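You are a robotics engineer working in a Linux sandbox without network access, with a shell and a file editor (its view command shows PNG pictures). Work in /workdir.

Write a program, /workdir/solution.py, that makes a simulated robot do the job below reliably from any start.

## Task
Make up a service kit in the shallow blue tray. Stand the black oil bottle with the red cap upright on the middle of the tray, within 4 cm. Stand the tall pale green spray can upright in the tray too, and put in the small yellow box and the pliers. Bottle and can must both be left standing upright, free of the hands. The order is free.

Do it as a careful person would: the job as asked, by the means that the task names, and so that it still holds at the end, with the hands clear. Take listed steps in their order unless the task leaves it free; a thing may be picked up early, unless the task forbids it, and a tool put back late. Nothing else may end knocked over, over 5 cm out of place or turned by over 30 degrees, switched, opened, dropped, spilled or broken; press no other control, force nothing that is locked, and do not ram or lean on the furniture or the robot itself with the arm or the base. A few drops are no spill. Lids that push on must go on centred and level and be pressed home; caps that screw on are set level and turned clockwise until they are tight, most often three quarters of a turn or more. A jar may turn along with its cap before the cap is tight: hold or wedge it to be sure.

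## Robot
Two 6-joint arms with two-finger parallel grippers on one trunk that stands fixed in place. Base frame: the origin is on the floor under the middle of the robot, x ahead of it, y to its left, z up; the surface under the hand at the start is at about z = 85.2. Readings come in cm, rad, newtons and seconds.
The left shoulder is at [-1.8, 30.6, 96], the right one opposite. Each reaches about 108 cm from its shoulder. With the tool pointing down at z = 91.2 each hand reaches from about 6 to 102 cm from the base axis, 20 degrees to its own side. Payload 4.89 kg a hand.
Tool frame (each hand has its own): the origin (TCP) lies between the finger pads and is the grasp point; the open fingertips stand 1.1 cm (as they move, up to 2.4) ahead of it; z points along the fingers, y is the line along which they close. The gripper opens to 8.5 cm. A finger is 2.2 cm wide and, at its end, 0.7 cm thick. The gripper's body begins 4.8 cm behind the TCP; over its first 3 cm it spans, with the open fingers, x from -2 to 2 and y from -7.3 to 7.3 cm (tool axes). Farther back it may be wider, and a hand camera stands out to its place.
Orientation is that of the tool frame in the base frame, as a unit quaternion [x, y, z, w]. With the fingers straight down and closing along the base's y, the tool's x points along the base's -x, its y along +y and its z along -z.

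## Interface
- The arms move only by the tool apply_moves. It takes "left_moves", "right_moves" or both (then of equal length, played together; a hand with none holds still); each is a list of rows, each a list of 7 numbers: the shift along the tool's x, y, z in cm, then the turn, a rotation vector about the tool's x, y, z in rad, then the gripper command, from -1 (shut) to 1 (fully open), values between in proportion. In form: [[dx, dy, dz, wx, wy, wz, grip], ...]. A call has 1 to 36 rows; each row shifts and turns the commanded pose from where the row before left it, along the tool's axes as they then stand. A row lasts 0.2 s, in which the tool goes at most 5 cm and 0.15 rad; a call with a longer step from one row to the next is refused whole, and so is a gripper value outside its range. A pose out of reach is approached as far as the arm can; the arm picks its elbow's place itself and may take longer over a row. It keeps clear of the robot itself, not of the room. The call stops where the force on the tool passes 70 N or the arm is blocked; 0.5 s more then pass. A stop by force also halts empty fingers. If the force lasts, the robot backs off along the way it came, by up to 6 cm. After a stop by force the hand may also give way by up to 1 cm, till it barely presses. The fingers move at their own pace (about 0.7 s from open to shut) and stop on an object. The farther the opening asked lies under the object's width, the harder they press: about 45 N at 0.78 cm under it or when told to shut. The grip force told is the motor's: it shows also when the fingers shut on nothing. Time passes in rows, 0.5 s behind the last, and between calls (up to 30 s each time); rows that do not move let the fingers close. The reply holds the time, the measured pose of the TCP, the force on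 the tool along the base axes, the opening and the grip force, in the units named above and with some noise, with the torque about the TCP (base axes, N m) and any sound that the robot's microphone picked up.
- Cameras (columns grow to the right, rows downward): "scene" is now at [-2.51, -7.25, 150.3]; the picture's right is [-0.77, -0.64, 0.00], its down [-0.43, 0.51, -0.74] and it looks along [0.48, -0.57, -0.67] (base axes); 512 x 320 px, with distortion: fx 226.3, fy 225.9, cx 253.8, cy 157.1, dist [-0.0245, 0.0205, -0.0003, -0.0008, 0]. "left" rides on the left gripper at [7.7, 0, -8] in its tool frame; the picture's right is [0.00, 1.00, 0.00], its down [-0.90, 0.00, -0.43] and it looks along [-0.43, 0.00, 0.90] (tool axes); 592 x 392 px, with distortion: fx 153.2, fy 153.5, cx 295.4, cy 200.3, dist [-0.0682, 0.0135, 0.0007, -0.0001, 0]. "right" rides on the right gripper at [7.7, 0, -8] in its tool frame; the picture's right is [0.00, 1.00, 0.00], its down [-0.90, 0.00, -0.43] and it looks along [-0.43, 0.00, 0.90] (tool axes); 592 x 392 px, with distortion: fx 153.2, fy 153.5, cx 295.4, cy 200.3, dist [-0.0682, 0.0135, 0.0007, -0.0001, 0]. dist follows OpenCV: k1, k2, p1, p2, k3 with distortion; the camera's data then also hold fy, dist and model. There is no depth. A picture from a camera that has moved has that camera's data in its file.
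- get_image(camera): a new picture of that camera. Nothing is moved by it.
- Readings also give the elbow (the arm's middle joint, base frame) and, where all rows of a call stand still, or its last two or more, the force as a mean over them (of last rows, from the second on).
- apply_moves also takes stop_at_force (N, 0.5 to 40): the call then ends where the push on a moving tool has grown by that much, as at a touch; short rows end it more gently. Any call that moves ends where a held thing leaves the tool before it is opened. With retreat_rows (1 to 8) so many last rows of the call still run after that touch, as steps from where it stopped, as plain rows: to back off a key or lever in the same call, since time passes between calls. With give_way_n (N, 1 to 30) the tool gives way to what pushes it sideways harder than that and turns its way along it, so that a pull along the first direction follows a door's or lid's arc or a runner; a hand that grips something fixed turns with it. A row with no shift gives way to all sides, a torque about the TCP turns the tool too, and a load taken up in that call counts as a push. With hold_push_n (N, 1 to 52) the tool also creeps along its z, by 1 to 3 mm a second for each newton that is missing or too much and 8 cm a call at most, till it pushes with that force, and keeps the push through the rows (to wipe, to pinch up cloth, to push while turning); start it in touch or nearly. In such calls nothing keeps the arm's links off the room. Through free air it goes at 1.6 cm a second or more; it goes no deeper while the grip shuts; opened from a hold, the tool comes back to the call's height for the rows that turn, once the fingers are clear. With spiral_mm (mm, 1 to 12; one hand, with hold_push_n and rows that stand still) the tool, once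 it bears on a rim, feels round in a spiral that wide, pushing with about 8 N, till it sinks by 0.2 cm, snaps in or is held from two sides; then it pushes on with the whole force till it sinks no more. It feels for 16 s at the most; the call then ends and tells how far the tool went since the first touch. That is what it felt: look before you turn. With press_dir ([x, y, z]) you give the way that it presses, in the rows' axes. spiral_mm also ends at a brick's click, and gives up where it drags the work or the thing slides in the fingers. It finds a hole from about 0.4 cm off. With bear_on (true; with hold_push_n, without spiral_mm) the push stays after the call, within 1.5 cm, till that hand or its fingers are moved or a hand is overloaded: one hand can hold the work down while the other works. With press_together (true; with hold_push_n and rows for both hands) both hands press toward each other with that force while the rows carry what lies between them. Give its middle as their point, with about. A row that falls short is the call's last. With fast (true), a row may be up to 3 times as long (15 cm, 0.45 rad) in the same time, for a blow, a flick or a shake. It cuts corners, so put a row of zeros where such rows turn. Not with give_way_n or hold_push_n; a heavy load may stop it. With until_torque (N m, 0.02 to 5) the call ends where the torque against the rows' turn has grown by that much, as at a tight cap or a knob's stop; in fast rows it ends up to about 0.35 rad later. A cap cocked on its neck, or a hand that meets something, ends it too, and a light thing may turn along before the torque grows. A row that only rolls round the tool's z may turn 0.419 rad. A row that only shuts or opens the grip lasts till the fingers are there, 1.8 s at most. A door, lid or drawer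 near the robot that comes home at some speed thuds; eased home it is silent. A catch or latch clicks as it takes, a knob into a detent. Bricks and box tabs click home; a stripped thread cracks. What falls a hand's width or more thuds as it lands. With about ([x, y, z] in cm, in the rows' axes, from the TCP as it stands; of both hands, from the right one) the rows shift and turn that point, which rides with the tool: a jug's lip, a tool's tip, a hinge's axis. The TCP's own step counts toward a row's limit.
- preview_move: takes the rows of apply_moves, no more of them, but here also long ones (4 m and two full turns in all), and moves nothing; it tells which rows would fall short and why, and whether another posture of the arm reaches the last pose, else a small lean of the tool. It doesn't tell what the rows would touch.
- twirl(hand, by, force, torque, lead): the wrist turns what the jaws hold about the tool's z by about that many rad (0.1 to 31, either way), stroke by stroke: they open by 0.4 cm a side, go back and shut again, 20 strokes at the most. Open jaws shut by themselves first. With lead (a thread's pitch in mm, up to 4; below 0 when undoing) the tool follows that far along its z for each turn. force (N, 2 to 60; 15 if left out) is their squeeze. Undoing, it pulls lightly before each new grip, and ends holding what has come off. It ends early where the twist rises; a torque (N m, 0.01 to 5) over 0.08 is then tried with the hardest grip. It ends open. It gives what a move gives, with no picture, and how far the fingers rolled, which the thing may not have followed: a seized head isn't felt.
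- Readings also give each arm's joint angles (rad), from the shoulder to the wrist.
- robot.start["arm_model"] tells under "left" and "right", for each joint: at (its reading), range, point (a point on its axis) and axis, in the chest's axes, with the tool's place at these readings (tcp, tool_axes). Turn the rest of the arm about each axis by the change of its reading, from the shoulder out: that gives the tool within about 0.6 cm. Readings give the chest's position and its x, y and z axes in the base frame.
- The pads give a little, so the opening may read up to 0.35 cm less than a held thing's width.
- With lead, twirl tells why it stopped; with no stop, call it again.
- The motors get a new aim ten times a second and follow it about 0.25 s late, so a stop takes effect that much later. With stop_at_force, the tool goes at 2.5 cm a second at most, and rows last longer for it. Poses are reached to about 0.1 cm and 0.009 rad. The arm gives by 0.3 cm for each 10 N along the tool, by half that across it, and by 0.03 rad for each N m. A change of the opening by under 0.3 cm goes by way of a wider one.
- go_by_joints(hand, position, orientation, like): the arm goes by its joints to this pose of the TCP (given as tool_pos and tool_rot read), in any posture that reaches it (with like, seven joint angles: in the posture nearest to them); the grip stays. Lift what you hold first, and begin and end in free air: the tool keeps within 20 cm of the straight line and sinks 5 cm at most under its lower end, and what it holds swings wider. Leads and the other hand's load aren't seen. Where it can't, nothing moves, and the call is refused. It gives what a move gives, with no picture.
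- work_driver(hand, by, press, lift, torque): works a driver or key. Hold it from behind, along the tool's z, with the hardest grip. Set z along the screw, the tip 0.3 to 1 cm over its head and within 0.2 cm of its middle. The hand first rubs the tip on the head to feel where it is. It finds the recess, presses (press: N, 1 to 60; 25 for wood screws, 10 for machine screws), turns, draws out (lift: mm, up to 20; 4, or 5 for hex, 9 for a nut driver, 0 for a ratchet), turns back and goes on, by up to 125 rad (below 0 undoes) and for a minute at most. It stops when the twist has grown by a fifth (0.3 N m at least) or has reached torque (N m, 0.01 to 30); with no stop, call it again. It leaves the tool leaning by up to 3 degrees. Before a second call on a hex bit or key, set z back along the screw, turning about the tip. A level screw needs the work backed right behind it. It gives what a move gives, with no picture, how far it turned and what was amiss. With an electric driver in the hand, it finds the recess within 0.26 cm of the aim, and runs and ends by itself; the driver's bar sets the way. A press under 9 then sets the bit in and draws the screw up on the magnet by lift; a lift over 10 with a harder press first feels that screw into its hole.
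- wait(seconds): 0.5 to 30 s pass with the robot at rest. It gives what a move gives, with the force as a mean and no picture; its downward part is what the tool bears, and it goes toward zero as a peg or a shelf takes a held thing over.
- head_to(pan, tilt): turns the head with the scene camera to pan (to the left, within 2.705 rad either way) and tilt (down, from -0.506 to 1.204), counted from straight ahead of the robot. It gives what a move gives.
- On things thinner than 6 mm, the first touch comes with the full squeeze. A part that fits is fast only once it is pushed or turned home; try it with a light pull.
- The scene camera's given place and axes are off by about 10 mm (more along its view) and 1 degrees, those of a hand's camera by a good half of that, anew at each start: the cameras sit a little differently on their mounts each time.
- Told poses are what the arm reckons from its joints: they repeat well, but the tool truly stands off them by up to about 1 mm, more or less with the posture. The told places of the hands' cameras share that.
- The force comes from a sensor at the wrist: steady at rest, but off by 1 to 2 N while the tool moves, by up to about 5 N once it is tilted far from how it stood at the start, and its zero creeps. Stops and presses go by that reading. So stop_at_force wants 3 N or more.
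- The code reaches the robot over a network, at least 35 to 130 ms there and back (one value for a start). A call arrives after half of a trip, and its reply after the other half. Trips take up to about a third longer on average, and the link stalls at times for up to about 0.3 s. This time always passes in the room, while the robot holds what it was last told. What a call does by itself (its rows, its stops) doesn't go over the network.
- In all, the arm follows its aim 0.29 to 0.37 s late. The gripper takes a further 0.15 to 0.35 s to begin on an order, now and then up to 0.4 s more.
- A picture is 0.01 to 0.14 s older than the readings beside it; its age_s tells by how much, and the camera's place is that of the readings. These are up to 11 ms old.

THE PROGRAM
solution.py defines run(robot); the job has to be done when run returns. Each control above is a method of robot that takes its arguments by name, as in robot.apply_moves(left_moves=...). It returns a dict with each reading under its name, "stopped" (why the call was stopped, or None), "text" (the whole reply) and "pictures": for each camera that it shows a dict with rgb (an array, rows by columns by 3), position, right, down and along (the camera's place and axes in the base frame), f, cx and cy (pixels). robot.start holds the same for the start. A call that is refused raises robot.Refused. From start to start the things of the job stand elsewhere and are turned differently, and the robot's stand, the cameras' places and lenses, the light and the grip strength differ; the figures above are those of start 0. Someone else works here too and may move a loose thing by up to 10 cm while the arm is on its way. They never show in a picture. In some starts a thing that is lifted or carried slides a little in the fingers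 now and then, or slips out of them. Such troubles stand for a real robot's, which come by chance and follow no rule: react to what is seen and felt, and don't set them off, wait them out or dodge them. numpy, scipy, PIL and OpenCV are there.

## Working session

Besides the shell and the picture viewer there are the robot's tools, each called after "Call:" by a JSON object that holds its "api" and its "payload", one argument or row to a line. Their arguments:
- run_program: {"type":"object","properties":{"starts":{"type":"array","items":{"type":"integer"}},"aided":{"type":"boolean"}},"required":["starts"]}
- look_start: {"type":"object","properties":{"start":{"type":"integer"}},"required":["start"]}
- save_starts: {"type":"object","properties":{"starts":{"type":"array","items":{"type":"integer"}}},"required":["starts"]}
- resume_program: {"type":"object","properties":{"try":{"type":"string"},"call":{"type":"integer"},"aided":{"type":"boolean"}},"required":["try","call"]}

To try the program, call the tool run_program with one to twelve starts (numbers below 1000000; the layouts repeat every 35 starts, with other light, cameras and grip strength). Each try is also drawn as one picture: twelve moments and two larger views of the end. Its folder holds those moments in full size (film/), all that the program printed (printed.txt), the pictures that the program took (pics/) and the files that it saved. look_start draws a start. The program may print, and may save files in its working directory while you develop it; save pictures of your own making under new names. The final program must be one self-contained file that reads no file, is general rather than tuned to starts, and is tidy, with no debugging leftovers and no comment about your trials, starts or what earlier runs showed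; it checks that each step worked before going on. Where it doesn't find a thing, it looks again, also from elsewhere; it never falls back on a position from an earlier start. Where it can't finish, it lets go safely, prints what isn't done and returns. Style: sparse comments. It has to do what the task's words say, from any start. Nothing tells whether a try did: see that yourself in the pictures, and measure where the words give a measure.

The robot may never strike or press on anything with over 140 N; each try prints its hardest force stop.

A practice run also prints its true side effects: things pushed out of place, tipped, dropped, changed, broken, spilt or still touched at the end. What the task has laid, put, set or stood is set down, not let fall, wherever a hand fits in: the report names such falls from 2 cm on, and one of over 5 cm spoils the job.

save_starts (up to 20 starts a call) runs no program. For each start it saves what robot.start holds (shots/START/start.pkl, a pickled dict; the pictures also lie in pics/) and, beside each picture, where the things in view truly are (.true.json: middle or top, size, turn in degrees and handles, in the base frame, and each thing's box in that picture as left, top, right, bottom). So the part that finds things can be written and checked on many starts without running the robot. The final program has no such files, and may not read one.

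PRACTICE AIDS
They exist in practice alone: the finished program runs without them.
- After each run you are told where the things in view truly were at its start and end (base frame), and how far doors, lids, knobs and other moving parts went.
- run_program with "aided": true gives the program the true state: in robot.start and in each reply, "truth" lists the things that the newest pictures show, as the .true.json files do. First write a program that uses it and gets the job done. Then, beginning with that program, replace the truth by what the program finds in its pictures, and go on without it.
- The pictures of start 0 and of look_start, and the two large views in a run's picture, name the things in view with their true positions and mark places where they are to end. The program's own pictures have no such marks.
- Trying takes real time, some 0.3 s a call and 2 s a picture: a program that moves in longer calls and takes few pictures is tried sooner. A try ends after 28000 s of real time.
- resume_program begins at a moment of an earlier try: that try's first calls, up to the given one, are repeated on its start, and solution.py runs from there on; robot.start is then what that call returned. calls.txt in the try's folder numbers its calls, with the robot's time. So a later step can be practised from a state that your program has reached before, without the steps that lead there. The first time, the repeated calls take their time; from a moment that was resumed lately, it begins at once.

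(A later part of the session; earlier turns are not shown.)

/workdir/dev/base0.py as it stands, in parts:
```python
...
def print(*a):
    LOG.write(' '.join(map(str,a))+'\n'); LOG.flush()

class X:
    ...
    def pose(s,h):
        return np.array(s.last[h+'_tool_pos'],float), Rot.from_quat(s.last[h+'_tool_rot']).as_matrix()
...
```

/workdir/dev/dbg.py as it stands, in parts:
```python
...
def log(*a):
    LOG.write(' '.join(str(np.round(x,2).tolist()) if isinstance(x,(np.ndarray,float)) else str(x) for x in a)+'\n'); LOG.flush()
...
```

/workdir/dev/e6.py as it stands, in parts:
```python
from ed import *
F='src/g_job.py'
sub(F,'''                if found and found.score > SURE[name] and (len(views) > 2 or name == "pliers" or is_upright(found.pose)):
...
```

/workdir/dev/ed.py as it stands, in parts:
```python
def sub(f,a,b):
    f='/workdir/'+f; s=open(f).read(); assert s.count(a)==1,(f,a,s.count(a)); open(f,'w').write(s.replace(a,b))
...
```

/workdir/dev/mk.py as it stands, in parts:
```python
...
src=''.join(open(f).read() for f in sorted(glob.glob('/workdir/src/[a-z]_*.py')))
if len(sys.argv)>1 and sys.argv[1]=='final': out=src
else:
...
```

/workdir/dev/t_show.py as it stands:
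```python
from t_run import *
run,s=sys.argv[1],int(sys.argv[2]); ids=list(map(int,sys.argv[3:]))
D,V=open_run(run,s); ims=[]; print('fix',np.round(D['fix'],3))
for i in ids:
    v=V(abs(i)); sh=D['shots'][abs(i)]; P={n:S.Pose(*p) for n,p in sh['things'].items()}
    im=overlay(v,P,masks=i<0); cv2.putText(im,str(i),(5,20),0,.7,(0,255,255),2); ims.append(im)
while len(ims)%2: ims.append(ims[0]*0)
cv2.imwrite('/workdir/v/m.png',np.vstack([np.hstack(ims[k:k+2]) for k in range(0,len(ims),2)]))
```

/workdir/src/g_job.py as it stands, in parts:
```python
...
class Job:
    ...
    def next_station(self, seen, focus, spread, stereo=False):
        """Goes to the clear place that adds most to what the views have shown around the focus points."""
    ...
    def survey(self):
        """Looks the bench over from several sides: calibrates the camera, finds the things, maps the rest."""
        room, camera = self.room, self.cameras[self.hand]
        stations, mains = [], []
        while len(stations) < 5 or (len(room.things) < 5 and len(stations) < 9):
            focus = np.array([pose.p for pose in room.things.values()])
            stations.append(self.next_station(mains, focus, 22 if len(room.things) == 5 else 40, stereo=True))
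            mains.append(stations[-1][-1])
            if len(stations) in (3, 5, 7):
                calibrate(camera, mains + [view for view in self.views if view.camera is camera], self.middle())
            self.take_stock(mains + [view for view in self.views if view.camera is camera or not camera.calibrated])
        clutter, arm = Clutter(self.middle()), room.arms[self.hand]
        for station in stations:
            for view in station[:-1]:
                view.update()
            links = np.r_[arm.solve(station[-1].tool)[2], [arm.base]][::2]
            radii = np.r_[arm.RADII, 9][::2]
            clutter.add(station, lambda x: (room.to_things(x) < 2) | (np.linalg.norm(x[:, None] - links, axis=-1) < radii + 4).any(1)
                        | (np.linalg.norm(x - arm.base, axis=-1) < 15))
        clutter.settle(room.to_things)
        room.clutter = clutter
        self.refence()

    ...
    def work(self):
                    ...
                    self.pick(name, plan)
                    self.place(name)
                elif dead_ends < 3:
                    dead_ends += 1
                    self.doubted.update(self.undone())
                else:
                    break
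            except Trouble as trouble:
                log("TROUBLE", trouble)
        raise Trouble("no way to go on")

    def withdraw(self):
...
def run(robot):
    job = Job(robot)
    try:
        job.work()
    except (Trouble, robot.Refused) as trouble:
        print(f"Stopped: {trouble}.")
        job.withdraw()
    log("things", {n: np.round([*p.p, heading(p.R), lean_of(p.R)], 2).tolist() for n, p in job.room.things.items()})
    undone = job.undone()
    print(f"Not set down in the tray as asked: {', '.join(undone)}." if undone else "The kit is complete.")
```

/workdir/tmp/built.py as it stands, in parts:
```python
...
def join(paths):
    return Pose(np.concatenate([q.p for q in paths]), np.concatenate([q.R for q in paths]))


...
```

Call:
{"api": "run_program", "payload": {
  "starts": [167],
  "aided": true
}}

```text
start 167: the program ran to its end; ended at 19 s after 15 calls; force stops 0; side effects: blue tray was pushed out of place; blue tray is still touched; picture: runs/030_start167/film.png
truly, at the start (base frame, cm): motor oil bottle middle [50.0, -31.0, 96.3], turned 90.0 degrees; blue tray top [34.0, -53.3, 85.6], turned 92.0 degrees; parts cleaner can middle [68.7, -73.9, 95.7], turned -102.0 degrees; yellow spark plug box middle [40.0, -27.8, 89.4], turned -91.0 degrees; blue parts tray middle [34.0, -53.3, 87.1], turned 92.0 degrees; blue pliers middle [73.0, -55.0, 85.7], turned -180.0 degrees; spray button middle [68.7, -73.9, 107.6], slid to -0.0 (shut 0.0, open 0.3); lid middle [50.0, -31.0, 106.7], turned 90.0 degrees; oily rag middle [59.1, -51.2, 89.5], turned 130.0 degrees; pliers handle middle [71.4, -56.7, 85.7], turned to -0.0 degrees (shut 0.0, open 32.0); sliding vice jaw middle [63.0, -24.3, 96.0], slid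 to 0.8 (shut 0.0, open 8.0); vice handle middle [61.6, -15.0, 86.3], turned to 576.0 degrees (shut 0.0, open 5760.0)
truly, at the end (base frame, cm): motor oil bottle middle [50.0, -31.0, 96.3], turned 90.0 degrees; blue tray top [39.9, -61.9, 85.6], turned 100.0 degrees; parts cleaner can middle [68.7, -73.9, 95.7], turned -102.0 degrees; yellow spark plug box middle [40.0, -27.8, 89.4], turned -91.0 degrees; blue parts tray middle [39.9, -61.9, 87.1], turned 100.0 degrees; blue pliers middle [73.0, -55.0, 85.7], turned -180.0 degrees
truly, parts that move: spray button slides from 0 (shut) to 3 (open) mm: -0 at the start, -0 to -0 on the way, -0 at the end; pliers handle turns from 0 (shut) to 32 (open) degrees: -0 at the start, -0 to -0 on the way, -0 at the end; sliding vice jaw slides from 0 (shut) to 80 (open) mm: 8 at the start, 8 to 8 on the way, 8 at the end; vice handle turns from 0 (shut) to 5760 (open) degrees: 576 at the start, 576 to 576 on the way, 576 at the end
None -0.74 10.4 [ 15.3 -31.8  96. ] ([34.0, -53.3, 87.1], 92.0)
None -0.91 8.9 [ 16.9 -33.6  96. ] ([34.8, -54.6, 87.1], 92.0)
None -1.09 7.9 [ 18.2 -35.6  96. ] ([36.2, -56.8, 87.1], 93.0)
None -1.26 7.5 [ 19.2 -37.8  96. ] ([37.6, -58.8, 87.1], 94.0)
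None -1.44 7.3 [ 19.7 -40.2  96. ] ([39.0, -60.6, 87.1], 98.0)
None -1.61 7.3 [ 19.8 -42.6  96. ] ([39.9, -61.9, 87.1], 100.0)
```

```bash
cd /workdir/dev && cat dbg.py && cat sum.sh && python - <<'E'
from ed import *
F='src/g_job.py'
sub(F,'''        while len(stations) < 5 or (len(room.things) < 5 and len(stations) < 9):
            focus = np.array([pose.p for pose in room.things.values()])
            stations.append(self.next_station(mains, focus, 22 if len(room.things) == 5 else 40, stereo=True))
''','''        for _ in range(10):
            if len(stations) >= 5 and len(room.things) == 5:
                break
            focus = np.array([pose.p for pose in room.things.values()])
            try:
                stations.append(self.next_station(mains, focus, 22 if len(room.things) == 5 else 40, stereo=True))
            except Trouble as trouble:
                print(f"Looking round: {trouble}.")
                continue
''')
sub(F,'''                log("TROUBLE", trouble)
''','''                log("TROUBLE", trouble)
                print(f"Trying again: {trouble}.")
''')
sub(F,'''    except (Trouble, robot.Refused) as trouble:
''','''    except Exception as trouble:
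        log("STOPPED", __import__("traceback").format_exc())
''')
s=open('mk.py').read().replace("=='final': out=src","=='final': out=''.join(l for l in src.splitlines(True) if not l.strip().startswith('log('))")
open('mk.py','w').write(s)
E
cd ..; python dev/mk.py
```

```text
# ---- development wrapper
import pickle, time, traceback
LOG=open('log.txt','w')
def log(*a):
    LOG.write(' '.join(str(np.round(x,2).tolist()) if isinstance(x,(np.ndarray,float)) else str(x) for x in a)+'\n'); LOG.flush()
class Spy:
    def __init__(s,robot): s.r=robot; s.start=robot.start; s.Refused=robot.Refused; s.shots=[]; s.state=dict(robot.start); s.n=0; s.last={}
    def __getattr__(s,k):
        f=getattr(s.r,k)
        def call(**kw):
            r=f(**kw); s.n+=1
            if k=='get_image':
                c=kw['camera']; d=dict(r['pictures'][c]); d['cam']=c; d['truth']=r.get('truth'); d['opening']=s.state.get(c+'_opening'); d['time']=s.state['time_s']; d['things']={n:tuple(p) for n,p in JOB.room.things.items()}; d['held']=JOB.held and (JOB.held[0],tuple(JOB.held[1])); d['call']=s.n; s.shots.append(d)
                d['tool']=(s.state.get(c+'_tool_pos'),s.state.get(c+'_tool_rot')); ch=[]
                for t in r.get('truth') or []:
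                    nm=t['name']; v=np.array(t.get('centre') or t.get('top') or [0,0,0]); o=s.last.get(nm)
                    if o is None or np.abs(o-v).max()>.15: ch.append('%s %s %s'%(nm.split()[-1],v.tolist(),t.get('yaw','')))
                    s.last[nm]=v
                if JOB.held:
                    T=JOB.tool(); key=dict(box=('box',),can=('can','button'),bottle=('bottle','lid'),pliers=('pliers',))[JOB.held[0]]; ch=[x for x in ch if x.split()[0] not in key+('handle',)]
                    for t in r.get('truth') or []:
                        if t['name'].split()[-1] in key:
                            v=(np.array(t['centre'])-T.p); o=s.inhand.setdefault(t['name'],T.R.T@v); dv=v-T.R@o
                            if np.abs(dv).max()>.25: ch.append('SLID %s %s tilt %s'%(t['name'].split()[-1],np.round(dv,1).tolist(),t.get('tilt')))
                else: s.inhand={}
                log('#%d pic %d %s'%(s.n,len(s.shots)-1,c),'; '.join(ch))
            elif k!='preview_move':
                s.state.update(r); h='left' if 'left_moves' in kw else 'right' if 'right_moves' in kw else getattr(s,'h','right'); s.h=h
                log('#%d t=%.1f'%(s.n,r['time_s']),k[:5],h[0],len(kw.get(h+'_moves',[])),{a:b for a,b in kw.items() if 'moves' not in a} or '','p',np.array(r[h+'_tool_pos']),'o',r[h+'_opening'],'F',np.array(r.get(h+'_mean force',r[h+'_ft_force'])),'q1',r[h+'_joint angles'][0],r['stopped'] or '',[l for l in r['text'].split('\n') if any(w in l for w in('sound','hardest','heard'))] or '')
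            return r
        return call
_run=globals().get('run')
def run(robot):
    spy=Spy(robot)
    try: BODY(spy)
    except Exception: log(traceback.format_exc()); print(traceback.format_exc()[-600:])
    finally:
        c=JOB.room.clutter
        pickle.dump(dict(shots=spy.shots,start=dict(robot.start),fix=JOB.cameras[JOB.hand].fix,hand=JOB.hand,clutter=c and dict(origin=c.origin,heights=c.heights,bench=c.bench,field=np.float16(c.field))),open('shots.pkl','wb'))
_init=Job.__init__
def _i(self,robot):
    global JOB; JOB=self; _init(self,robot)
Job.__init__=_i
#!/bin/bash
# usage: sum.sh RUN: one line per start with the notable events
for d in /workdir/runs/$1_start*; do echo "== ${d##*start}: $(grep -h '^options\|^TROUBLE\|^watch\|^REFUSED\|^down\|Traceback\|Error' $d/log.txt | sed 's/^options [-0-9.]* \([a-zA-Z]*\) \([-0-9.]*\).*/\1(\2)/; s/^down .*, \([-0-9.]*\)\]/d\1/; s/^watch \([a-z]*\) \([0-9.]*\) \([0-9.]*\).*/w:\1:\2>\3/; s/^TROUBLE \(.*\)/[\1]/' | cut -c1-90 | tr '\n' ' ')"; done
1727 lines
```

Call:
{"api": "run_program", "payload": {
  "starts": [174,175,176,177,178,179,180,181,182,183,184,185],
  "aided": true
}}

```text
start 174: the program ran to its end; ended at 266 s after 156 calls; force stops 0; side effects: none; picture: runs/031_start174/film.png
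truly, at the start (base frame, cm): motor oil bottle middle [44.1, -28.2, 96.3], turned -53.0 degrees; blue tray top [29.4, -58.1, 85.6], turned 87.0 degrees; parts cleaner can middle [57.4, -75.5, 95.7], turned 158.0 degrees; yellow spark plug box middle [34.3, -26.2, 89.4], turned 112.0 degrees; blue parts tray middle [29.4, -58.1, 87.1], turned 87.0 degrees; blue pliers middle [70.4, -76.7, 85.7], turned -46.0 degrees; spray button middle [57.4, -75.5, 107.6], slid to -0.0 (shut 0.0, open 0.3); lid middle [44.1, -28.2, 106.7], turned -53.0 degrees; oily rag middle [59.1, -51.2, 89.5], turned 130.0 degrees; sliding vice jaw middle [63.0, -24.3, 96.0], slid to 0.8 (shut 0.0, open 8.0); vice handle middle [61.6, -15.0, 86.3], turned to 576.0 degrees (shut 0.0, open 5760.0); pliers handle middle [72.8, -76.6, 85.7], turned to -0.0 degrees (shut 0.0, open 32.0)
truly, at the end (base frame, cm): motor oil bottle middle [29.5, -58.0, 96.7], turned -107.0 degrees; blue tray top [29.4, -58.1, 85.6], turned 87.0 degrees; parts cleaner can middle [33.8, -70.3, 96.1], turned 169.0 degrees; yellow spark plug box middle [37.2, -43.2, 89.8], turned 87.0 degrees; blue parts tray middle [29.4, -58.1, 87.1], turned 87.0 degrees; blue pliers middle [29.9, -45.3, 86.1], turned -129.0 degrees; spray button middle [33.8, -70.3, 108.0], slid to -0.0 (shut 0.0, open 0.3); lid middle [29.5, -58.0, 107.1], turned -107.0 degrees; oily rag middle [59.1, -51.2, 89.5], turned 130.0 degrees
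truly, parts that move: spray button slides from 0 (shut) to 3 (open) mm: -0 at the start, -0 to -0 on the way, -0 at the end; sliding vice jaw slides from 0 (shut) to 80 (open) mm: 8 at the start, 8 to 8 on the way, 8 at the end; vice handle turns from 0 (shut) to 5760 (open) degrees: 576 at the start, 576 to 576 on the way, 576 at the end; pliers handle turns from 0 (shut) to 32 (open) degrees: -0 at the start, -0 to -0 on the way, -0 at the end
The kit is complete.

start 175: the program ran to its end; ended at 315 s after 196 calls; force stops 0; side effects: none; picture: runs/031_start175/film.png
truly, at the start (base frame, cm): motor oil bottle middle [50.0, -31.0, 96.3], turned 90.0 degrees; blue tray top [34.0, -53.3, 85.6], turned 92.0 degrees; parts cleaner can middle [58.5, -68.5, 95.7], turned -33.0 degrees; yellow spark plug box middle [38.2, -25.9, 89.4], turned -43.0 degrees; blue parts tray middle [34.0, -53.3, 87.1], turned 92.0 degrees; blue pliers middle [73.0, -55.0, 85.7], turned -180.0 degrees; lid middle [50.0, -31.0, 106.7], turned 90.0 degrees; sliding vice jaw middle [63.0, -24.3, 96.0], slid to 0.8 (shut 0.0, open 8.0); vice handle middle [61.6, -15.0, 86.3], turned to 576.0 degrees (shut 0.0, open 5760.0); oily rag middle [59.1, -51.2, 89.5], turned 130.0 degrees
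truly, at the end (base frame, cm): motor oil bottle middle [34.1, -53.6, 96.7], turned 170.0 degrees; blue tray top [34.0, -53.2, 85.6], turned 92.0 degrees; parts cleaner can middle [39.2, -65.5, 96.1], turned -14.0 degrees; yellow spark plug box middle [38.5, -39.6, 89.8], turned -88.0 degrees; blue parts tray middle [34.0, -53.2, 87.1], turned 92.0 degrees; blue pliers middle [33.5, -42.1, 86.1], turned -140.0 degrees; spray button middle [39.2, -65.5, 108.0], slid to -0.0 (shut 0.0, open 0.3); lid middle [34.1, -53.6, 107.1], turned 170.0 degrees; oily rag middle [59.1, -51.2, 89.5], turned 130.0 degrees
truly, parts that move: sliding vice jaw slides from 0 (shut) to 80 (open) mm: 8 at the start, 8 to 8 on the way, 8 at the end; vice handle turns from 0 (shut) to 5760 (open) degrees: 576 at the start, 576 to 576 on the way, 576 at the end; spray button slides from 0 (shut) to 3 (open) mm: -0 at the start, -0 to -0 on the way, -0 at the end; pliers handle turns from 0 (shut) to 32 (open) degrees: -0 at the start, -0 to -0 on the way, -0 at the end
The kit is complete.

start 176: the program ran to its end; ended at 336 s after 200 calls; force stops 0; side effects: none; picture: runs/031_start176/film.png
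truly, at the start (base frame, cm): motor oil bottle middle [50.0, -31.0, 96.3], turned 90.0 degrees; blue tray top [34.0, -53.3, 85.6], turned 92.0 degrees; parts cleaner can middle [66.4, -81.1, 95.7], turned -129.0 degrees; yellow spark plug box middle [33.0, -24.3, 89.4], turned -87.0 degrees; blue parts tray middle [34.0, -53.3, 87.1], turned 92.0 degrees; blue pliers middle [73.0, -55.0, 85.7], turned -180.0 degrees; lid middle [50.0, -31.0, 106.7], turned 90.0 degrees; sliding vice jaw middle [63.0, -24.3, 96.0], slid to 0.8 (shut 0.0, open 8.0); vice handle middle [61.6, -15.0, 86.3], turned to 576.0 degrees (shut 0.0, open 5760.0); oily rag middle [59.1, -51.2, 89.5], turned 130.0 degrees
truly, at the end (base frame, cm): motor oil bottle middle [33.7, -53.5, 96.7], turned -28.0 degrees; blue tray top [34.0, -53.3, 85.6], turned 92.0 degrees; parts cleaner can middle [39.2, -65.1, 96.1], turned -125.0 degrees; yellow spark plug box middle [26.5, -40.3, 89.8], turned -103.0 degrees; blue parts tray middle [34.0, -53.3, 87.1], turned 92.0 degrees; blue pliers middle [34.0, -43.9, 86.1], turned 70.0 degrees; spray button middle [39.2, -65.1, 108.0], slid to -0.0 (shut 0.0, open 0.3); lid middle [33.7, -53.5, 107.1], turned -28.0 degrees; oily rag middle [59.1, -51.2, 89.5], turned 130.0 degrees
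truly, parts that move: sliding vice jaw slides from 0 (shut) to 80 (open) mm: 8 at the start, 8 to 8 on the way, 8 at the end; vice handle turns from 0 (shut) to 5760 (open) degrees: 576 at the start, 576 to 576 on the way, 576 at the end; spray button slides from 0 (shut) to 3 (open) mm: -0 at the start, -0 to -0 on the way, -0 at the end; pliers handle turns from 0 (shut) to 32 (open) degrees: -0 at the start, -0 to -0 on the way, -0 at the end
Trying again: the pliers has moved.
Trying again: the pliers slipped out.
The kit is complete.

start 177: the program ran to its end; ended at 299 s after 176 calls; force stops 0; side effects: none; picture: runs/031_start177/film.png
truly, at the start (base frame, cm): motor oil bottle middle [50.0, -26.0, 96.3], turned 90.0 degrees; blue tray top [31.0, -56.5, 85.6], turned 90.0 degrees; parts cleaner can middle [69.9, -71.1, 95.7], turned -165.0 degrees; yellow spark plug box middle [40.8, -24.9, 89.4], turned 72.0 degrees; blue parts tray middle [31.0, -56.5, 87.1], turned 90.0 degrees; blue pliers middle [73.3, -57.2, 85.7], turned 0.0 degrees; lid middle [50.0, -26.0, 106.7], turned 90.0 degrees; sliding vice jaw middle [63.0, -19.3, 96.0], slid to 0.8 (shut 0.0, open 8.0); vice handle middle [61.6, -10.0, 86.3], turned to 576.0 degrees (shut 0.0, open 5760.0); oily rag middle [59.1, -46.2, 89.5], turned 130.0 degrees
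truly, at the end (base frame, cm): motor oil bottle middle [31.0, -56.4, 96.7], turned -14.0 degrees; blue tray top [31.0, -56.5, 85.6], turned 90.0 degrees; parts cleaner can middle [31.2, -68.7, 96.1], turned 158.0 degrees; yellow spark plug box middle [38.2, -68.5, 89.8], turned -44.0 degrees; blue parts tray middle [31.0, -56.5, 87.1], turned 90.0 degrees; blue pliers middle [30.0, -44.0, 86.1], turned -111.0 degrees; spray button middle [31.2, -68.7, 108.0], slid to -0.0 (shut 0.0, open 0.3); lid middle [31.0, -56.4, 107.1], turned -14.0 degrees
truly, parts that move: sliding vice jaw slides from 0 (shut) to 80 (open) mm: 8 at the start, 8 to 8 on the way, 8 at the end; vice handle turns from 0 (shut) to 5760 (open) degrees: 576 at the start, 576 to 576 on the way, 576 at the end; spray button slides from 0 (shut) to 3 (open) mm: -0 at the start, -0 to -0 on the way, -0 at the end; pliers handle turns from 0 (shut) to 32 (open) degrees: -0 at the start, -0 to 20.4 on the way, -0 at the end
Trying again: the pliers has moved.
The kit is complete.

start 178: the program ran to its end; ended at 266 s after 159 calls; force stops 0; side effects: none; picture: runs/031_start178/film.png
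truly, at the start (base frame, cm): motor oil bottle middle [50.0, -31.0, 96.3], turned 90.0 degrees; blue tray top [34.0, -53.3, 85.6], turned 92.0 degrees; parts cleaner can middle [74.2, -76.0, 95.7], turned 35.0 degrees; yellow spark plug box middle [34.2, -23.9, 89.4], turned -124.0 degrees; blue parts tray middle [34.0, -53.3, 87.1], turned 92.0 degrees; blue pliers middle [73.0, -55.0, 85.7], turned -180.0 degrees; lid middle [50.0, -31.0, 106.7], turned 90.0 degrees; oily rag middle [59.1, -51.2, 89.5], turned 130.0 degrees; sliding vice jaw middle [63.0, -24.3, 96.0], slid to 0.8 (shut 0.0, open 8.0); spray button middle [74.2, -76.0, 107.6], slid to -0.0 (shut 0.0, open 0.3); vice handle middle [61.6, -15.0, 86.3], turned to 576.0 degrees (shut 0.0, open 5760.0); pliers handle middle [71.4, -56.7, 85.7], turned to -0.0 degrees (shut 0.0, open 32.0)
truly, at the end (base frame, cm): motor oil bottle middle [33.9, -53.5, 96.7], turned 3.0 degrees; blue tray top [34.0, -53.3, 85.6], turned 92.0 degrees; parts cleaner can middle [32.0, -67.0, 96.1], turned -7.0 degrees; yellow spark plug box middle [39.5, -66.4, 89.8], turned 152.0 degrees; blue parts tray middle [34.0, -53.3, 87.1], turned 92.0 degrees; blue pliers middle [33.3, -41.8, 86.1], turned -124.0 degrees; spray button middle [32.0, -67.0, 108.0], slid to -0.0 (shut 0.0, open 0.3); lid middle [33.9, -53.5, 107.1], turned 3.0 degrees
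truly, parts that move: sliding vice jaw slides from 0 (shut) to 80 (open) mm: 8 at the start, 8 to 8 on the way, 8 at the end; spray button slides from 0 (shut) to 3 (open) mm: -0 at the start, -0 to -0 on the way, -0 at the end; vice handle turns from 0 (shut) to 5760 (open) degrees: 576 at the start, 576 to 576 on the way, 576 at the end; pliers handle turns from 0 (shut) to 32 (open) degrees: -0 at the start, -0 to -0 on the way, -0 at the end
The kit is complete.

start 179: the program ran to its end; ended at 238 s after 156 calls; force stops 0; side effects: none; picture: runs/031_start179/film.png
truly, at the start (base frame, cm): motor oil bottle middle [50.0, -36.0, 96.3], turned 90.0 degrees; blue tray top [34.0, -58.3, 85.6], turned 92.0 degrees; parts cleaner can middle [57.7, -80.2, 95.7], turned 98.0 degrees; yellow spark plug box middle [38.1, -30.4, 89.4], turned -22.0 degrees; blue parts tray middle [34.0, -58.3, 87.1], turned 92.0 degrees; blue pliers middle [73.0, -60.0, 85.7], turned -180.0 degrees; lid middle [50.0, -36.0, 106.7], turned 90.0 degrees; sliding vice jaw middle [63.0, -29.3, 96.0], slid to 0.8 (shut 0.0, open 8.0); vice handle middle [61.6, -20.0, 86.3], turned to 576.0 degrees (shut 0.0, open 5760.0); oily rag middle [59.1, -56.2, 89.5], turned 130.0 degrees; spray button middle [57.7, -80.2, 107.6], slid to -0.0 (shut 0.0, open 0.3)
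truly, at the end (base frame, cm): motor oil bottle middle [34.0, -58.6, 96.7], turned 167.0 degrees; blue tray top [34.0, -58.3, 85.6], turned 92.0 degrees; parts cleaner can middle [39.3, -70.1, 96.1], turned 93.0 degrees; yellow spark plug box middle [38.4, -44.5, 89.8], turned -42.0 degrees; blue parts tray middle [34.0, -58.3, 87.1], turned 92.0 degrees; blue pliers middle [33.4, -46.8, 86.1], turned -140.0 degrees; spray button middle [39.3, -70.1, 108.0], slid to -0.0 (shut 0.0, open 0.3); lid middle [34.0, -58.6, 107.1], turned 167.0 degrees
truly, parts that move: sliding vice jaw slides from 0 (shut) to 80 (open) mm: 8 at the start, 8 to 8 on the way, 8 at the end; vice handle turns from 0 (shut) to 5760 (open) degrees: 576 at the start, 576 to 576 on the way, 576 at the end; spray button slides from 0 (shut) to 3 (open) mm: -0 at the start, -0 to -0 on the way, -0 at the end; pliers handle turns from 0 (shut) to 32 (open) degrees: -0 at the start, -0 to -0 on the way, -0 at the end
The kit is complete.

start 180: the program ran to its end; ended at 270 s after 173 calls; force stops 0; side effects: none; picture: runs/031_start180/film.png
truly, at the start (base frame, cm): motor oil bottle middle [40.9, -28.2, 96.3], turned -76.0 degrees; blue tray top [34.9, -66.2, 85.6], turned -89.0 degrees; parts cleaner can middle [62.0, -73.3, 95.7], turned -138.0 degrees; yellow spark plug box middle [32.5, -36.7, 89.4], turned 178.0 degrees; blue parts tray middle [34.9, -66.2, 87.1], turned -89.0 degrees; blue pliers middle [73.0, -55.0, 85.7], turned -180.0 degrees; lid middle [40.9, -28.2, 106.7], turned -76.0 degrees; sliding vice jaw middle [63.0, -24.3, 96.0], slid to 0.8 (shut 0.0, open 8.0); vice handle middle [61.6, -15.0, 86.3], turned to 576.0 degrees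 (shut 0.0, open 5760.0); oily rag middle [59.1, -51.2, 89.5], turned 130.0 degrees
truly, at the end (base frame, cm): motor oil bottle middle [35.1, -66.2, 96.7], turned -146.0 degrees; blue tray top [34.9, -66.2, 85.6], turned -89.0 degrees; parts cleaner can middle [40.3, -78.0, 96.1], turned -166.0 degrees; yellow spark plug box middle [30.3, -78.4, 89.8], turned -104.0 degrees; blue parts tray middle [34.9, -66.2, 87.1], turned -89.0 degrees; blue pliers middle [35.2, -56.6, 86.1], turned 70.0 degrees; spray button middle [40.3, -78.0, 108.0], slid to -0.0 (shut 0.0, open 0.3); lid middle [35.1, -66.2, 107.1], turned -146.0 degrees
truly, parts that move: sliding vice jaw slides from 0 (shut) to 80 (open) mm: 8 at the start, 8 to 8 on the way, 8 at the end; vice handle turns from 0 (shut) to 5760 (open) degrees: 576 at the start, 576 to 576 on the way, 576 at the end; spray button slides from 0 (shut) to 3 (open) mm: -0 at the start, -0 to -0 on the way, -0 at the end; pliers handle turns from 0 (shut) to 32 (open) degrees: -0 at the start, -0 to -0 on the way, -0 at the end
The kit is complete.

start 181: the program ran to its end; ended at 262 s after 162 calls; force stops 0; side effects: none; picture: runs/031_start181/film.png
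truly, at the start (base frame, cm): motor oil bottle middle [47.4, -29.3, 96.3], turned -155.0 degrees; blue tray top [30.0, -57.3, 85.6], turned 98.0 degrees; parts cleaner can middle [67.7, -74.3, 95.7], turned 1.0 degrees; yellow spark plug box middle [41.5, -20.2, 89.4], turned 128.0 degrees; blue parts tray middle [30.0, -57.3, 87.1], turned 98.0 degrees; blue pliers middle [67.7, -62.8, 85.7], turned -117.0 degrees; sliding vice jaw middle [63.0, -19.3, 96.0], slid to 0.8 (shut 0.0, open 8.0); lid middle [47.4, -29.3, 106.7], turned -155.0 degrees; oily rag middle [59.1, -46.2, 89.5], turned 130.0 degrees; vice handle middle [61.6, -10.0, 86.3], turned to 576.0 degrees (shut 0.0, open 5760.0); torn carton flap middle [89.7, -25.0, 90.9], turned 90.0 degrees; pliers handle middle [68.5, -65.0, 85.7], turned to -0.0 degrees (shut 0.0, open 32.0)
truly, at the end (base frame, cm): motor oil bottle middle [29.8, -57.3, 96.7], turned 129.0 degrees; blue tray top [30.0, -57.3, 85.6], turned 98.0 degrees; parts cleaner can middle [31.8, -70.5, 96.1], turned -34.0 degrees; yellow spark plug box middle [38.6, -70.0, 89.8], turned 53.0 degrees; blue parts tray middle [30.0, -57.3, 87.1], turned 98.0 degrees; blue pliers middle [27.9, -44.7, 86.1], turned -119.0 degrees; spray button middle [31.8, -70.5, 108.0], slid to -0.0 (shut 0.0, open 0.3); lid middle [29.8, -57.3, 107.1], turned 129.0 degrees; oily rag middle [59.1, -46.2, 89.5], turned 130.0 degrees
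truly, parts that move: sliding vice jaw slides from 0 (shut) to 80 (open) mm: 8 at the start, 8 to 8 on the way, 8 at the end; vice handle turns from 0 (shut) to 5760 (open) degrees: 576 at the start, 576 to 576 on the way, 576 at the end; pliers handle turns from 0 (shut) to 32 (open) degrees: -0 at the start, -0 to -0 on the way, -0 at the end; spray button slides from 0 (shut) to 3 (open) mm: -0 at the start, -0 to -0 on the way, -0 at the end
The kit is complete.

start 182: the program ran to its end; ended at 272 s after 158 calls; force stops 0; side effects: none; picture: runs/031_start182/film.png
truly, at the start (base frame, cm): motor oil bottle middle [50.0, -26.0, 96.3], turned 90.0 degrees; blue tray top [34.0, -48.3, 85.6], turned 92.0 degrees; parts cleaner can middle [69.0, -68.5, 95.7], turned 77.0 degrees; yellow spark plug box middle [29.6, -18.4, 89.4], turned -70.0 degrees; blue parts tray middle [34.0, -48.3, 87.1], turned 92.0 degrees; blue pliers middle [71.8, -59.0, 85.7], turned -86.0 degrees; lid middle [50.0, -26.0, 106.7], turned 90.0 degrees; oily rag middle [59.1, -46.2, 89.5], turned 130.0 degrees; sliding vice jaw middle [63.0, -19.3, 96.0], slid to 0.8 (shut 0.0, open 8.0); vice handle middle [61.6, -10.0, 86.3], turned to 576.0 degrees (shut 0.0, open 5760.0); pliers handle middle [73.6, -60.5, 85.7], turned to -0.0 degrees (shut 0.0, open 32.0)
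truly, at the end (base frame, cm): motor oil bottle middle [33.5, -48.6, 96.7], turned -43.0 degrees; blue tray top [34.0, -48.3, 85.6], turned 92.0 degrees; parts cleaner can middle [39.3, -60.2, 96.1], turned 77.0 degrees; yellow spark plug box middle [28.3, -36.7, 89.8], turned -148.0 degrees; blue parts tray middle [34.0, -48.3, 87.1], turned 92.0 degrees; blue pliers middle [39.2, -38.7, 86.1], turned 175.0 degrees; spray button middle [39.3, -60.2, 108.0], slid to -0.0 (shut 0.0, open 0.3); lid middle [33.5, -48.6, 107.1], turned -43.0 degrees; oily rag middle [59.1, -46.2, 89.5], turned 130.0 degrees
truly, parts that move: sliding vice jaw slides from 0 (shut) to 80 (open) mm: 8 at the start, 8 to 8 on the way, 8 at the end; vice handle turns from 0 (shut) to 5760 (open) degrees: 576 at the start, 576 to 576 on the way, 576 at the end; pliers handle turns from 0 (shut) to 32 (open) degrees: -0 at the start, -0 to -0 on the way, -0 at the end; spray button slides from 0 (shut) to 3 (open) mm: -0 at the start, -0 to -0 on the way, -0 at the end
The kit is complete.

start 183: the program ran to its end; ended at 258 s after 163 calls; force stops 0; side effects: none; picture: runs/031_start183/film.png
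truly, at the start (base frame, cm): motor oil bottle middle [48.4, -28.1, 96.3], turned -177.0 degrees; blue tray top [34.0, -53.3, 85.6], turned 92.0 degrees; parts cleaner can middle [59.3, -68.6, 95.7], turned 179.0 degrees; yellow spark plug box middle [37.1, -26.6, 89.4], turned -34.0 degrees; blue parts tray middle [34.0, -53.3, 87.1], turned 92.0 degrees; blue pliers middle [73.0, -55.0, 85.7], turned -180.0 degrees; spray button middle [59.3, -68.6, 107.6], slid to -0.0 (shut 0.0, open 0.3); lid middle [48.4, -28.1, 106.7], turned -177.0 degrees; oily rag middle [59.1, -51.2, 89.5], turned 130.0 degrees; pliers handle middle [71.4, -56.7, 85.7], turned to -0.0 degrees (shut 0.0, open 32.0); sliding vice jaw middle [63.0, -24.3, 96.0], slid to 0.8 (shut 0.0, open 8.0); vice handle middle [61.6, -15.0, 86.3], turned to 576.0 degrees (shut 0.0, open 5760.0)
truly, at the end (base frame, cm): motor oil bottle middle [34.2, -53.6, 96.7], turned -173.0 degrees; blue tray top [34.0, -53.3, 85.6], turned 92.0 degrees; parts cleaner can middle [39.1, -65.1, 96.1], turned 163.0 degrees; yellow spark plug box middle [26.8, -40.0, 89.8], turned -148.0 degrees; blue parts tray middle [34.0, -53.3, 87.1], turned 92.0 degrees; blue pliers middle [34.4, -43.5, 86.1], turned 71.0 degrees; spray button middle [39.1, -65.1, 108.0], slid to -0.0 (shut 0.0, open 0.3); lid middle [34.2, -53.6, 107.1], turned -173.0 degrees; oily rag middle [59.1, -51.2, 89.5], turned 130.0 degrees
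truly, parts that move: spray button slides from 0 (shut) to 3 (open) mm: -0 at the start, -0 to -0 on the way, -0 at the end; pliers handle turns from 0 (shut) to 32 (open) degrees: -0 at the start, -0 to -0 on the way, -0 at the end; sliding vice jaw slides from 0 (shut) to 80 (open) mm: 8 at the start, 8 to 8 on the way, 8 at the end; vice handle turns from 0 (shut) to 5760 (open) degrees: 576 at the start, 576 to 576 on the way, 576 at the end
The kit is complete.

start 184: the program ran to its end; ended at 286 s after 164 calls; force stops 0; side effects: none; picture: runs/031_start184/film.png
truly, at the start (base frame, cm): motor oil bottle middle [34.4, -44.9, 96.3], turned -72.0 degrees; blue tray top [34.3, -74.7, 85.6], turned -88.0 degrees; parts cleaner can middle [55.1, -80.0, 95.7], turned 148.0 degrees; yellow spark plug box middle [32.0, -28.9, 89.4], turned -65.0 degrees; blue parts tray middle [34.3, -74.7, 87.1], turned -88.0 degrees; blue pliers middle [73.0, -60.0, 85.7], turned -180.0 degrees; lid middle [34.4, -44.9, 106.7], turned -72.0 degrees; sliding vice jaw middle [63.0, -29.3, 96.0], slid to 0.8 (shut 0.0, open 8.0); vice handle middle [61.6, -20.0, 86.3], turned to 576.0 degrees (shut 0.0, open 5760.0); oily rag middle [59.1, -56.2, 89.5], turned 130.0 degrees
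truly, at the end (base frame, cm): motor oil bottle middle [34.9, -74.4, 96.7], turned -164.0 degrees; blue tray top [34.3, -74.7, 85.6], turned -88.0 degrees; parts cleaner can middle [30.0, -86.3, 96.1], turned 122.0 degrees; yellow spark plug box middle [37.5, -87.7, 89.8], turned -27.0 degrees; blue parts tray middle [34.3, -74.7, 87.1], turned -88.0 degrees; blue pliers middle [34.0, -63.2, 86.1], turned -140.0 degrees; lid middle [34.9, -74.4, 107.1], turned -164.0 degrees; spray button middle [30.0, -86.3, 108.0], slid to -0.0 (shut 0.0, open 0.3); oily rag middle [59.1, -56.2, 89.5], turned 130.0 degrees
truly, parts that move: sliding vice jaw slides from 0 (shut) to 80 (open) mm: 8 at the start, 8 to 8 on the way, 8 at the end; vice handle turns from 0 (shut) to 5760 (open) degrees: 576 at the start, 576 to 576 on the way, 576 at the end; spray button slides from 0 (shut) to 3 (open) mm: -0 at the start, -0 to -0 on the way, -0 at the end; pliers handle turns from 0 (shut) to 32 (open) degrees: -0 at the start, -0 to -0 on the way, -0 at the end
The kit is complete.

start 185: the program ran to its end; ended at 286 s after 161 calls; force stops 0; side effects: none; picture: runs/031_start185/film.png
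truly, at the start (base frame, cm): motor oil bottle middle [47.6, -29.9, 96.3], turned 17.0 degrees; blue tray top [34.0, -58.3, 85.6], turned 92.0 degrees; parts cleaner can middle [60.6, -70.9, 95.7], turned -137.0 degrees; yellow spark plug box middle [35.3, -30.6, 89.4], turned -74.0 degrees; blue parts tray middle [34.0, -58.3, 87.1], turned 92.0 degrees; blue pliers middle [74.1, -79.0, 85.7], turned -5.0 degrees; spray button middle [60.6, -70.9, 107.6], slid to -0.0 (shut 0.0, open 0.3); lid middle [47.6, -29.9, 106.7], turned 17.0 degrees; sliding vice jaw middle [63.0, -29.3, 96.0], slid to 0.8 (shut 0.0, open 8.0); vice handle middle [61.6, -20.0, 86.3], turned to 576.0 degrees (shut 0.0, open 5760.0); oily rag middle [59.1, -56.2, 89.5], turned 130.0 degrees
truly, at the end (base frame, cm): motor oil bottle middle [34.0, -58.6, 96.7], turned -11.0 degrees; blue tray top [34.0, -58.3, 85.6], turned 92.0 degrees; parts cleaner can middle [29.2, -70.6, 96.1], turned -153.0 degrees; yellow spark plug box middle [36.9, -71.6, 89.8], turned -103.0 degrees; blue parts tray middle [34.0, -58.3, 87.1], turned 92.0 degrees; blue pliers middle [34.2, -48.7, 86.1], turned 71.0 degrees; spray button middle [29.2, -70.6, 108.0], slid to -0.0 (shut 0.0, open 0.3); lid middle [34.0, -58.6, 107.1], turned -11.0 degrees
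truly, parts that move: spray button slides from 0 (shut) to 3 (open) mm: -0 at the start, -0 to -0 on the way, -0 at the end; sliding vice jaw slides from 0 (shut) to 80 (open) mm: 8 at the start, 8 to 8 on the way, 8 at the end; vice handle turns from 0 (shut) to 5760 (open) degrees: 576 at the start, 576 to 576 on the way, 576 at the end; pliers handle turns from 0 (shut) to 32 (open) degrees: -0 at the start, -0 to -0 on the way, -0 at the end
The kit is complete.
```

```bash
cd /workdir; dev/sum.sh 031; for s in 176 177; do echo "=== $s"; grep -n -B12 -A6 "TROUBLE the pliers has moved" runs/031_start$s/log.txt | cut -c1-200; done
```

```text
== 174: can(1.1) d0.04 pliers(0.95) w:box:0.48>0.42 d0.13 bottle(1.07) d0.16 box(0.41) d-0.01 
== 175: pliers(0.26) d-0.05 box(1.1) d-0.02 can(0.77) w:tray:0.44>0.84 d-0.0 w:tray:0.4>1.0 can(1.77) d0.0 bottle(1.1) d0.01 
== 176: pliers(0.91) [the pliers has moved] pliers(0.98) [the pliers slipped out] pliers(1.83) d0.01 box(1.07) d-0.03 can(1.1) d-0.02 bottle(1.1) d0.04 
== 177: pliers(1.71) [the pliers has moved] pliers(0.68) d-0.03 box(1.1) d-0.01 can(0.43) d-0.0 bottle(1.1) d-0.03 w:box:0.49>0.62 
== 178: pliers(0.93) d-0.0 box(1.1) w:box:0.4>0.5 w:box:0.5>0.59 d0.02 can(1.1) d0.03 bottle(1.1) d0.07 
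== 179: pliers(1.0) d-0.03 box(1.1) d0.0 can(1.1) d0.04 bottle(1.1) d-0.02 
== 180: pliers(0.98) d9.88 d-0.03 box(1.1) d0.03 can(1.1) d0.02 bottle(1.1) d-0.17 
== 181: pliers(0.95) d0.05 box(1.29) d0.51 can(0.58) d0.03 bottle(1.1) d0.04 
== 182: box(1.1) d-0.01 can(1.1) d-0.03 pliers(0.61) d0.01 bottle(1.1) d0.06 
== 183: pliers(0.94) w:can:0.39>0.42 d0.07 box(1.07) d-0.0 can(0.86) d0.05 bottle(1.1) d0.25 
== 184: pliers(0.92) d-0.02 box(1.25) d-0.02 can(1.1) d0.03 bottle(1.1) d0.04 
== 185: box(0.6) d-0.0 pliers(2.49) d-0.0 can(1.7) d0.26 bottle(1.1) d0.17 
=== 176
66-#41 pic 15 right cover [98.7, -72.6, 89.0] 128.0; flap [89.8, -29.9, 90.9] 90.0
67-#42 t=90.8 apply r 6  p [73.79, -58.66, 103.98] o 4.83 F [-0.4, -0.1, 0.4] q1 -0.44  
68-#43 pic 16 right 
69-#44 t=92.9 apply r 6  p [73.83, -58.59, 94.7] o 4.83 F [-0.6, -0.3, 0.1] q1 -0.43  
70-#45 pic 17 right sheet [115.3, -63.6, 85.4] 90.0
71-refit pliers 1.79 [0.09, 0.32, 0.0] -0.02
72-#46 t=94.3 apply r 1  p [73.84, -58.35, 94.71] o 4.83 F [-1.1, -0.7, 0.1] q1 -0.43  
73-#47 t=96.7 apply r 6 {'stop_at_force': 6} p [73.88, -58.29, 91.16] o 4.83 F [-0.3, 0.3, 0.3] q1 -0.43  
74-#48 pic 18 right pliers [71.1, -61.7, 85.7] 161.0; handle [69.1, -62.8, 85.7] 
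75-refit pliers 0.75 [-2.39, -4.3, 0.0] -0.08
76-#49 t=98.4 apply r 3  p [73.88, -58.3, 91.17] o 4.83 F [-0.14, 0.43, 0.25] q1 -0.43  
77-#50 t=100.6 apply r 7  p [73.86, -58.28, 98.17] o 4.83 F [-0.4, 0.6, -0.2] q1 -0.43  
78:TROUBLE the pliers has moved
79-things {'tray': [33.78, -53.46, 85.2, 1.61, 0.0], 'bottle': [49.97, -31.05, 85.2, 1.57, 0.0], 'box': [32.86, -24.38, 85.2, 1.55, 0.0], 'can': [66.39, -81.12, 85.2, -0.03, 0.0], 'pliers': [73.82, -5
80-#52 t=104.2 apply r 13  p [65.15, -58.76, 124.88] o 8.51 F [0.1, 0.4, -0.1] q1 -0.5  
81-#53 pic 19 right 
82-#55 t=108.2 apply r 15  p [73.91, -35.11, 123.85] o 8.51 F [-0.6, -0.9, 0.1] q1 -0.05  
83-#56 pic 20 right 
84-options 0.0 pliers 0.98 [0.0, 0.0, -1.0]
=== 177
67-#41 pic 15 right cover [98.7, -67.6, 89.0] 128.0; flap [89.8, -24.9, 90.9] 90.0
68-#42 t=92.1 apply r 6  p [71.9, -52.66, 103.99] o 4.85 F [0.3, 0.5, 1.1] q1 -0.33  
69-#43 pic 16 right 
70-#44 t=94.2 apply r 6  p [71.87, -52.7, 94.77] o 4.85 F [-0.1, 0.2, 0.4] q1 -0.33  
71-#45 pic 17 right 
72-refit pliers 1.87 [-0.24, -0.12, 0.0] 0.03
73-#46 t=95.5 apply r 1  p [71.59, -52.84, 94.83] o 4.85 F [0.1, 0.5, 0.6] q1 -0.34  
74-#47 t=97.8 apply r 6 {'stop_at_force': 6} p [71.89, -53.27, 91.18] o 4.85 F [0.0, 0.1, 1.1] q1 -0.34  
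75-#48 pic 18 right pliers [64.3, -59.2, 85.7] -46.0; handle [67.6, -58.8, 85.7] 
76-refit pliers 1.56 [-6.66, -2.56, 0.0] -0.6
77-#49 t=99.6 apply r 3  p [71.89, -53.25, 91.17] o 4.85 F [0.03, 0.27, 0.83] q1 -0.34  
78-#50 t=101.7 apply r 7  p [71.29, -52.46, 98.13] o 4.85 F [0.6, 0.5, 0.2] q1 -0.33  
79:TROUBLE the pliers has moved
80-things {'tray': [30.93, -56.65, 85.2, 1.59, 0.0], 'bottle': [49.99, -25.95, 85.2, 1.57, 0.0], 'box': [40.61, -24.92, 85.2, 2.9, 0.0], 'can': [70.11, -70.97, 85.2, 0.14, 0.0], 'pliers': [72.45, -53.
81-#52 t=105.0 apply r 12  p [68.6, -54.19, 123.38] o 8.51 F [0.7, 0.0, -0.3] q1 -0.42  
82-#53 pic 19 right 
83-#55 t=109.1 apply r 15  p [65.57, -22.92, 129.25] o 8.51 F [-0.1, 0.2, 0.3] q1 0.14  
84-#56 pic 20 right 
85-options 0.0 pliers 0.68 [0.0, 0.0, -1.0]
```

```bash
cd /workdir && grep -n -B6 -A8 "^watch tray" runs/031_start175/log.txt | cut -c1-250
```

```text
167-slide can 0 0.0 0.74 0.74
168-carry 1.1 [39.36, -65.3, 98.59] 4.8
169-heights [1.0, 2.2, 2.2, 2.2, 2.2, 3.7, 5.2, 5.2, 5.2, 5.2, 5.2, 5.2, 4.2, 4.2, 2.9]
170-#118 t=215.3 apply r 1  p [58.66, -68.46, 100.33] o 6.38 F [-0.7, 1.7, -6.2] q1 -0.4  
171-#119 pic 46 right 
172-backers tray 1 [0.71]
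173:watch tray 0.44 0.84 [32.34, -43.24, 85.2]
174-slide can 0 0.0 0.67 0.67
175-#120 pic 47 right 
176-slide can 0 0.0 0.65 0.65
177-carry 1.1 [37.88, -56.54, 98.59] 4.8
178-heights [2.1, 2.2, 2.2, 2.2, 2.2, 2.2, 3.7, 5.2, 5.2, 5.2, 5.2, 5.2, 5.2, 5.2, 5.2, 5.2, 4.1, 2.9]
179-#122 t=217.1 apply r 1  p [58.63, -68.47, 100.48] o 6.38 F [-1.3, 1.7, -5.6] q1 -0.4  
180-#123 pic 48 right 
181-slide can 0 0.0 0.58 0.58
--
192-#130 t=226.9 apply r 27 {'stop_at_force': 4} p [37.86, -56.6, 98.59] o 6.38 F [-1.5, 0.7, -4.5] q1 -0.31 stopped in row 13 (right hand): the force on the tool changed by as much as was asked; the commanded pose now lies on the row's line, as far 
193-down [-0.02, -0.06, -0.0]
194-#131 t=229.1 apply r 3  p [37.86, -56.6, 98.6] o 8.51 F [-1.2, 0.62, -1.36] q1 -0.31  
195-#132 t=231.2 apply r 7  p [43.44, -53.01, 100.8] o 8.51 F [-1.4, 1.5, -0.5] q1 -0.22  
196-#133 pic 52 right can [37.8, -56.7, 96.1] -28.0; button [37.8, -56.7, 108.0] 
197-backers tray 1 [0.72]
198:watch tray 0.4 1.0 [34.06, -53.36, 85.2]
199-things {'tray': [34.06, -53.36, 85.2, 1.61, 0.0], 'bottle': [50.07, -31.11, 85.2, 1.52, 0.0], 'box': [38.47, -39.8, 85.6, 1.61, 0.0], 'can': [37.9, -56.52, 85.6, -0.22, 0.0], 'pliers': [36.4, -44.14, 85.6, -0.23, 0.0]}
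200-#135 t=236.5 apply r 20  p [41.83, -40.85, 129.34] o 8.51 F [0.2, 0.4, -0.2] q1 -0.22  
201-#136 pic 53 right 
202-#138 t=239.9 apply r 11  p [65.04, -67.0, 129.34] o 8.51 F [-0.2, 0.5, 0.0] q1 -0.61  
203-#139 pic 54 right 
204-backers tray 2 [0.8, 0.74]
205-options 0.0 can 1.77 [-0.95, -0.04, -0.31]
206-#141 t=248.1 apply r 15  p [44.52, -56.27, 113.32] o 8.51 F [-1.0, 1.0, -0.9] q1 -0.43  
```

```bash
cd /workdir/dev && python t_show.py 031 175 -45 -46 -47 -48 -51 -52
```

```text
fix [-0.346 -0.021 -0.806  0.001 -0.009  0.004]
```

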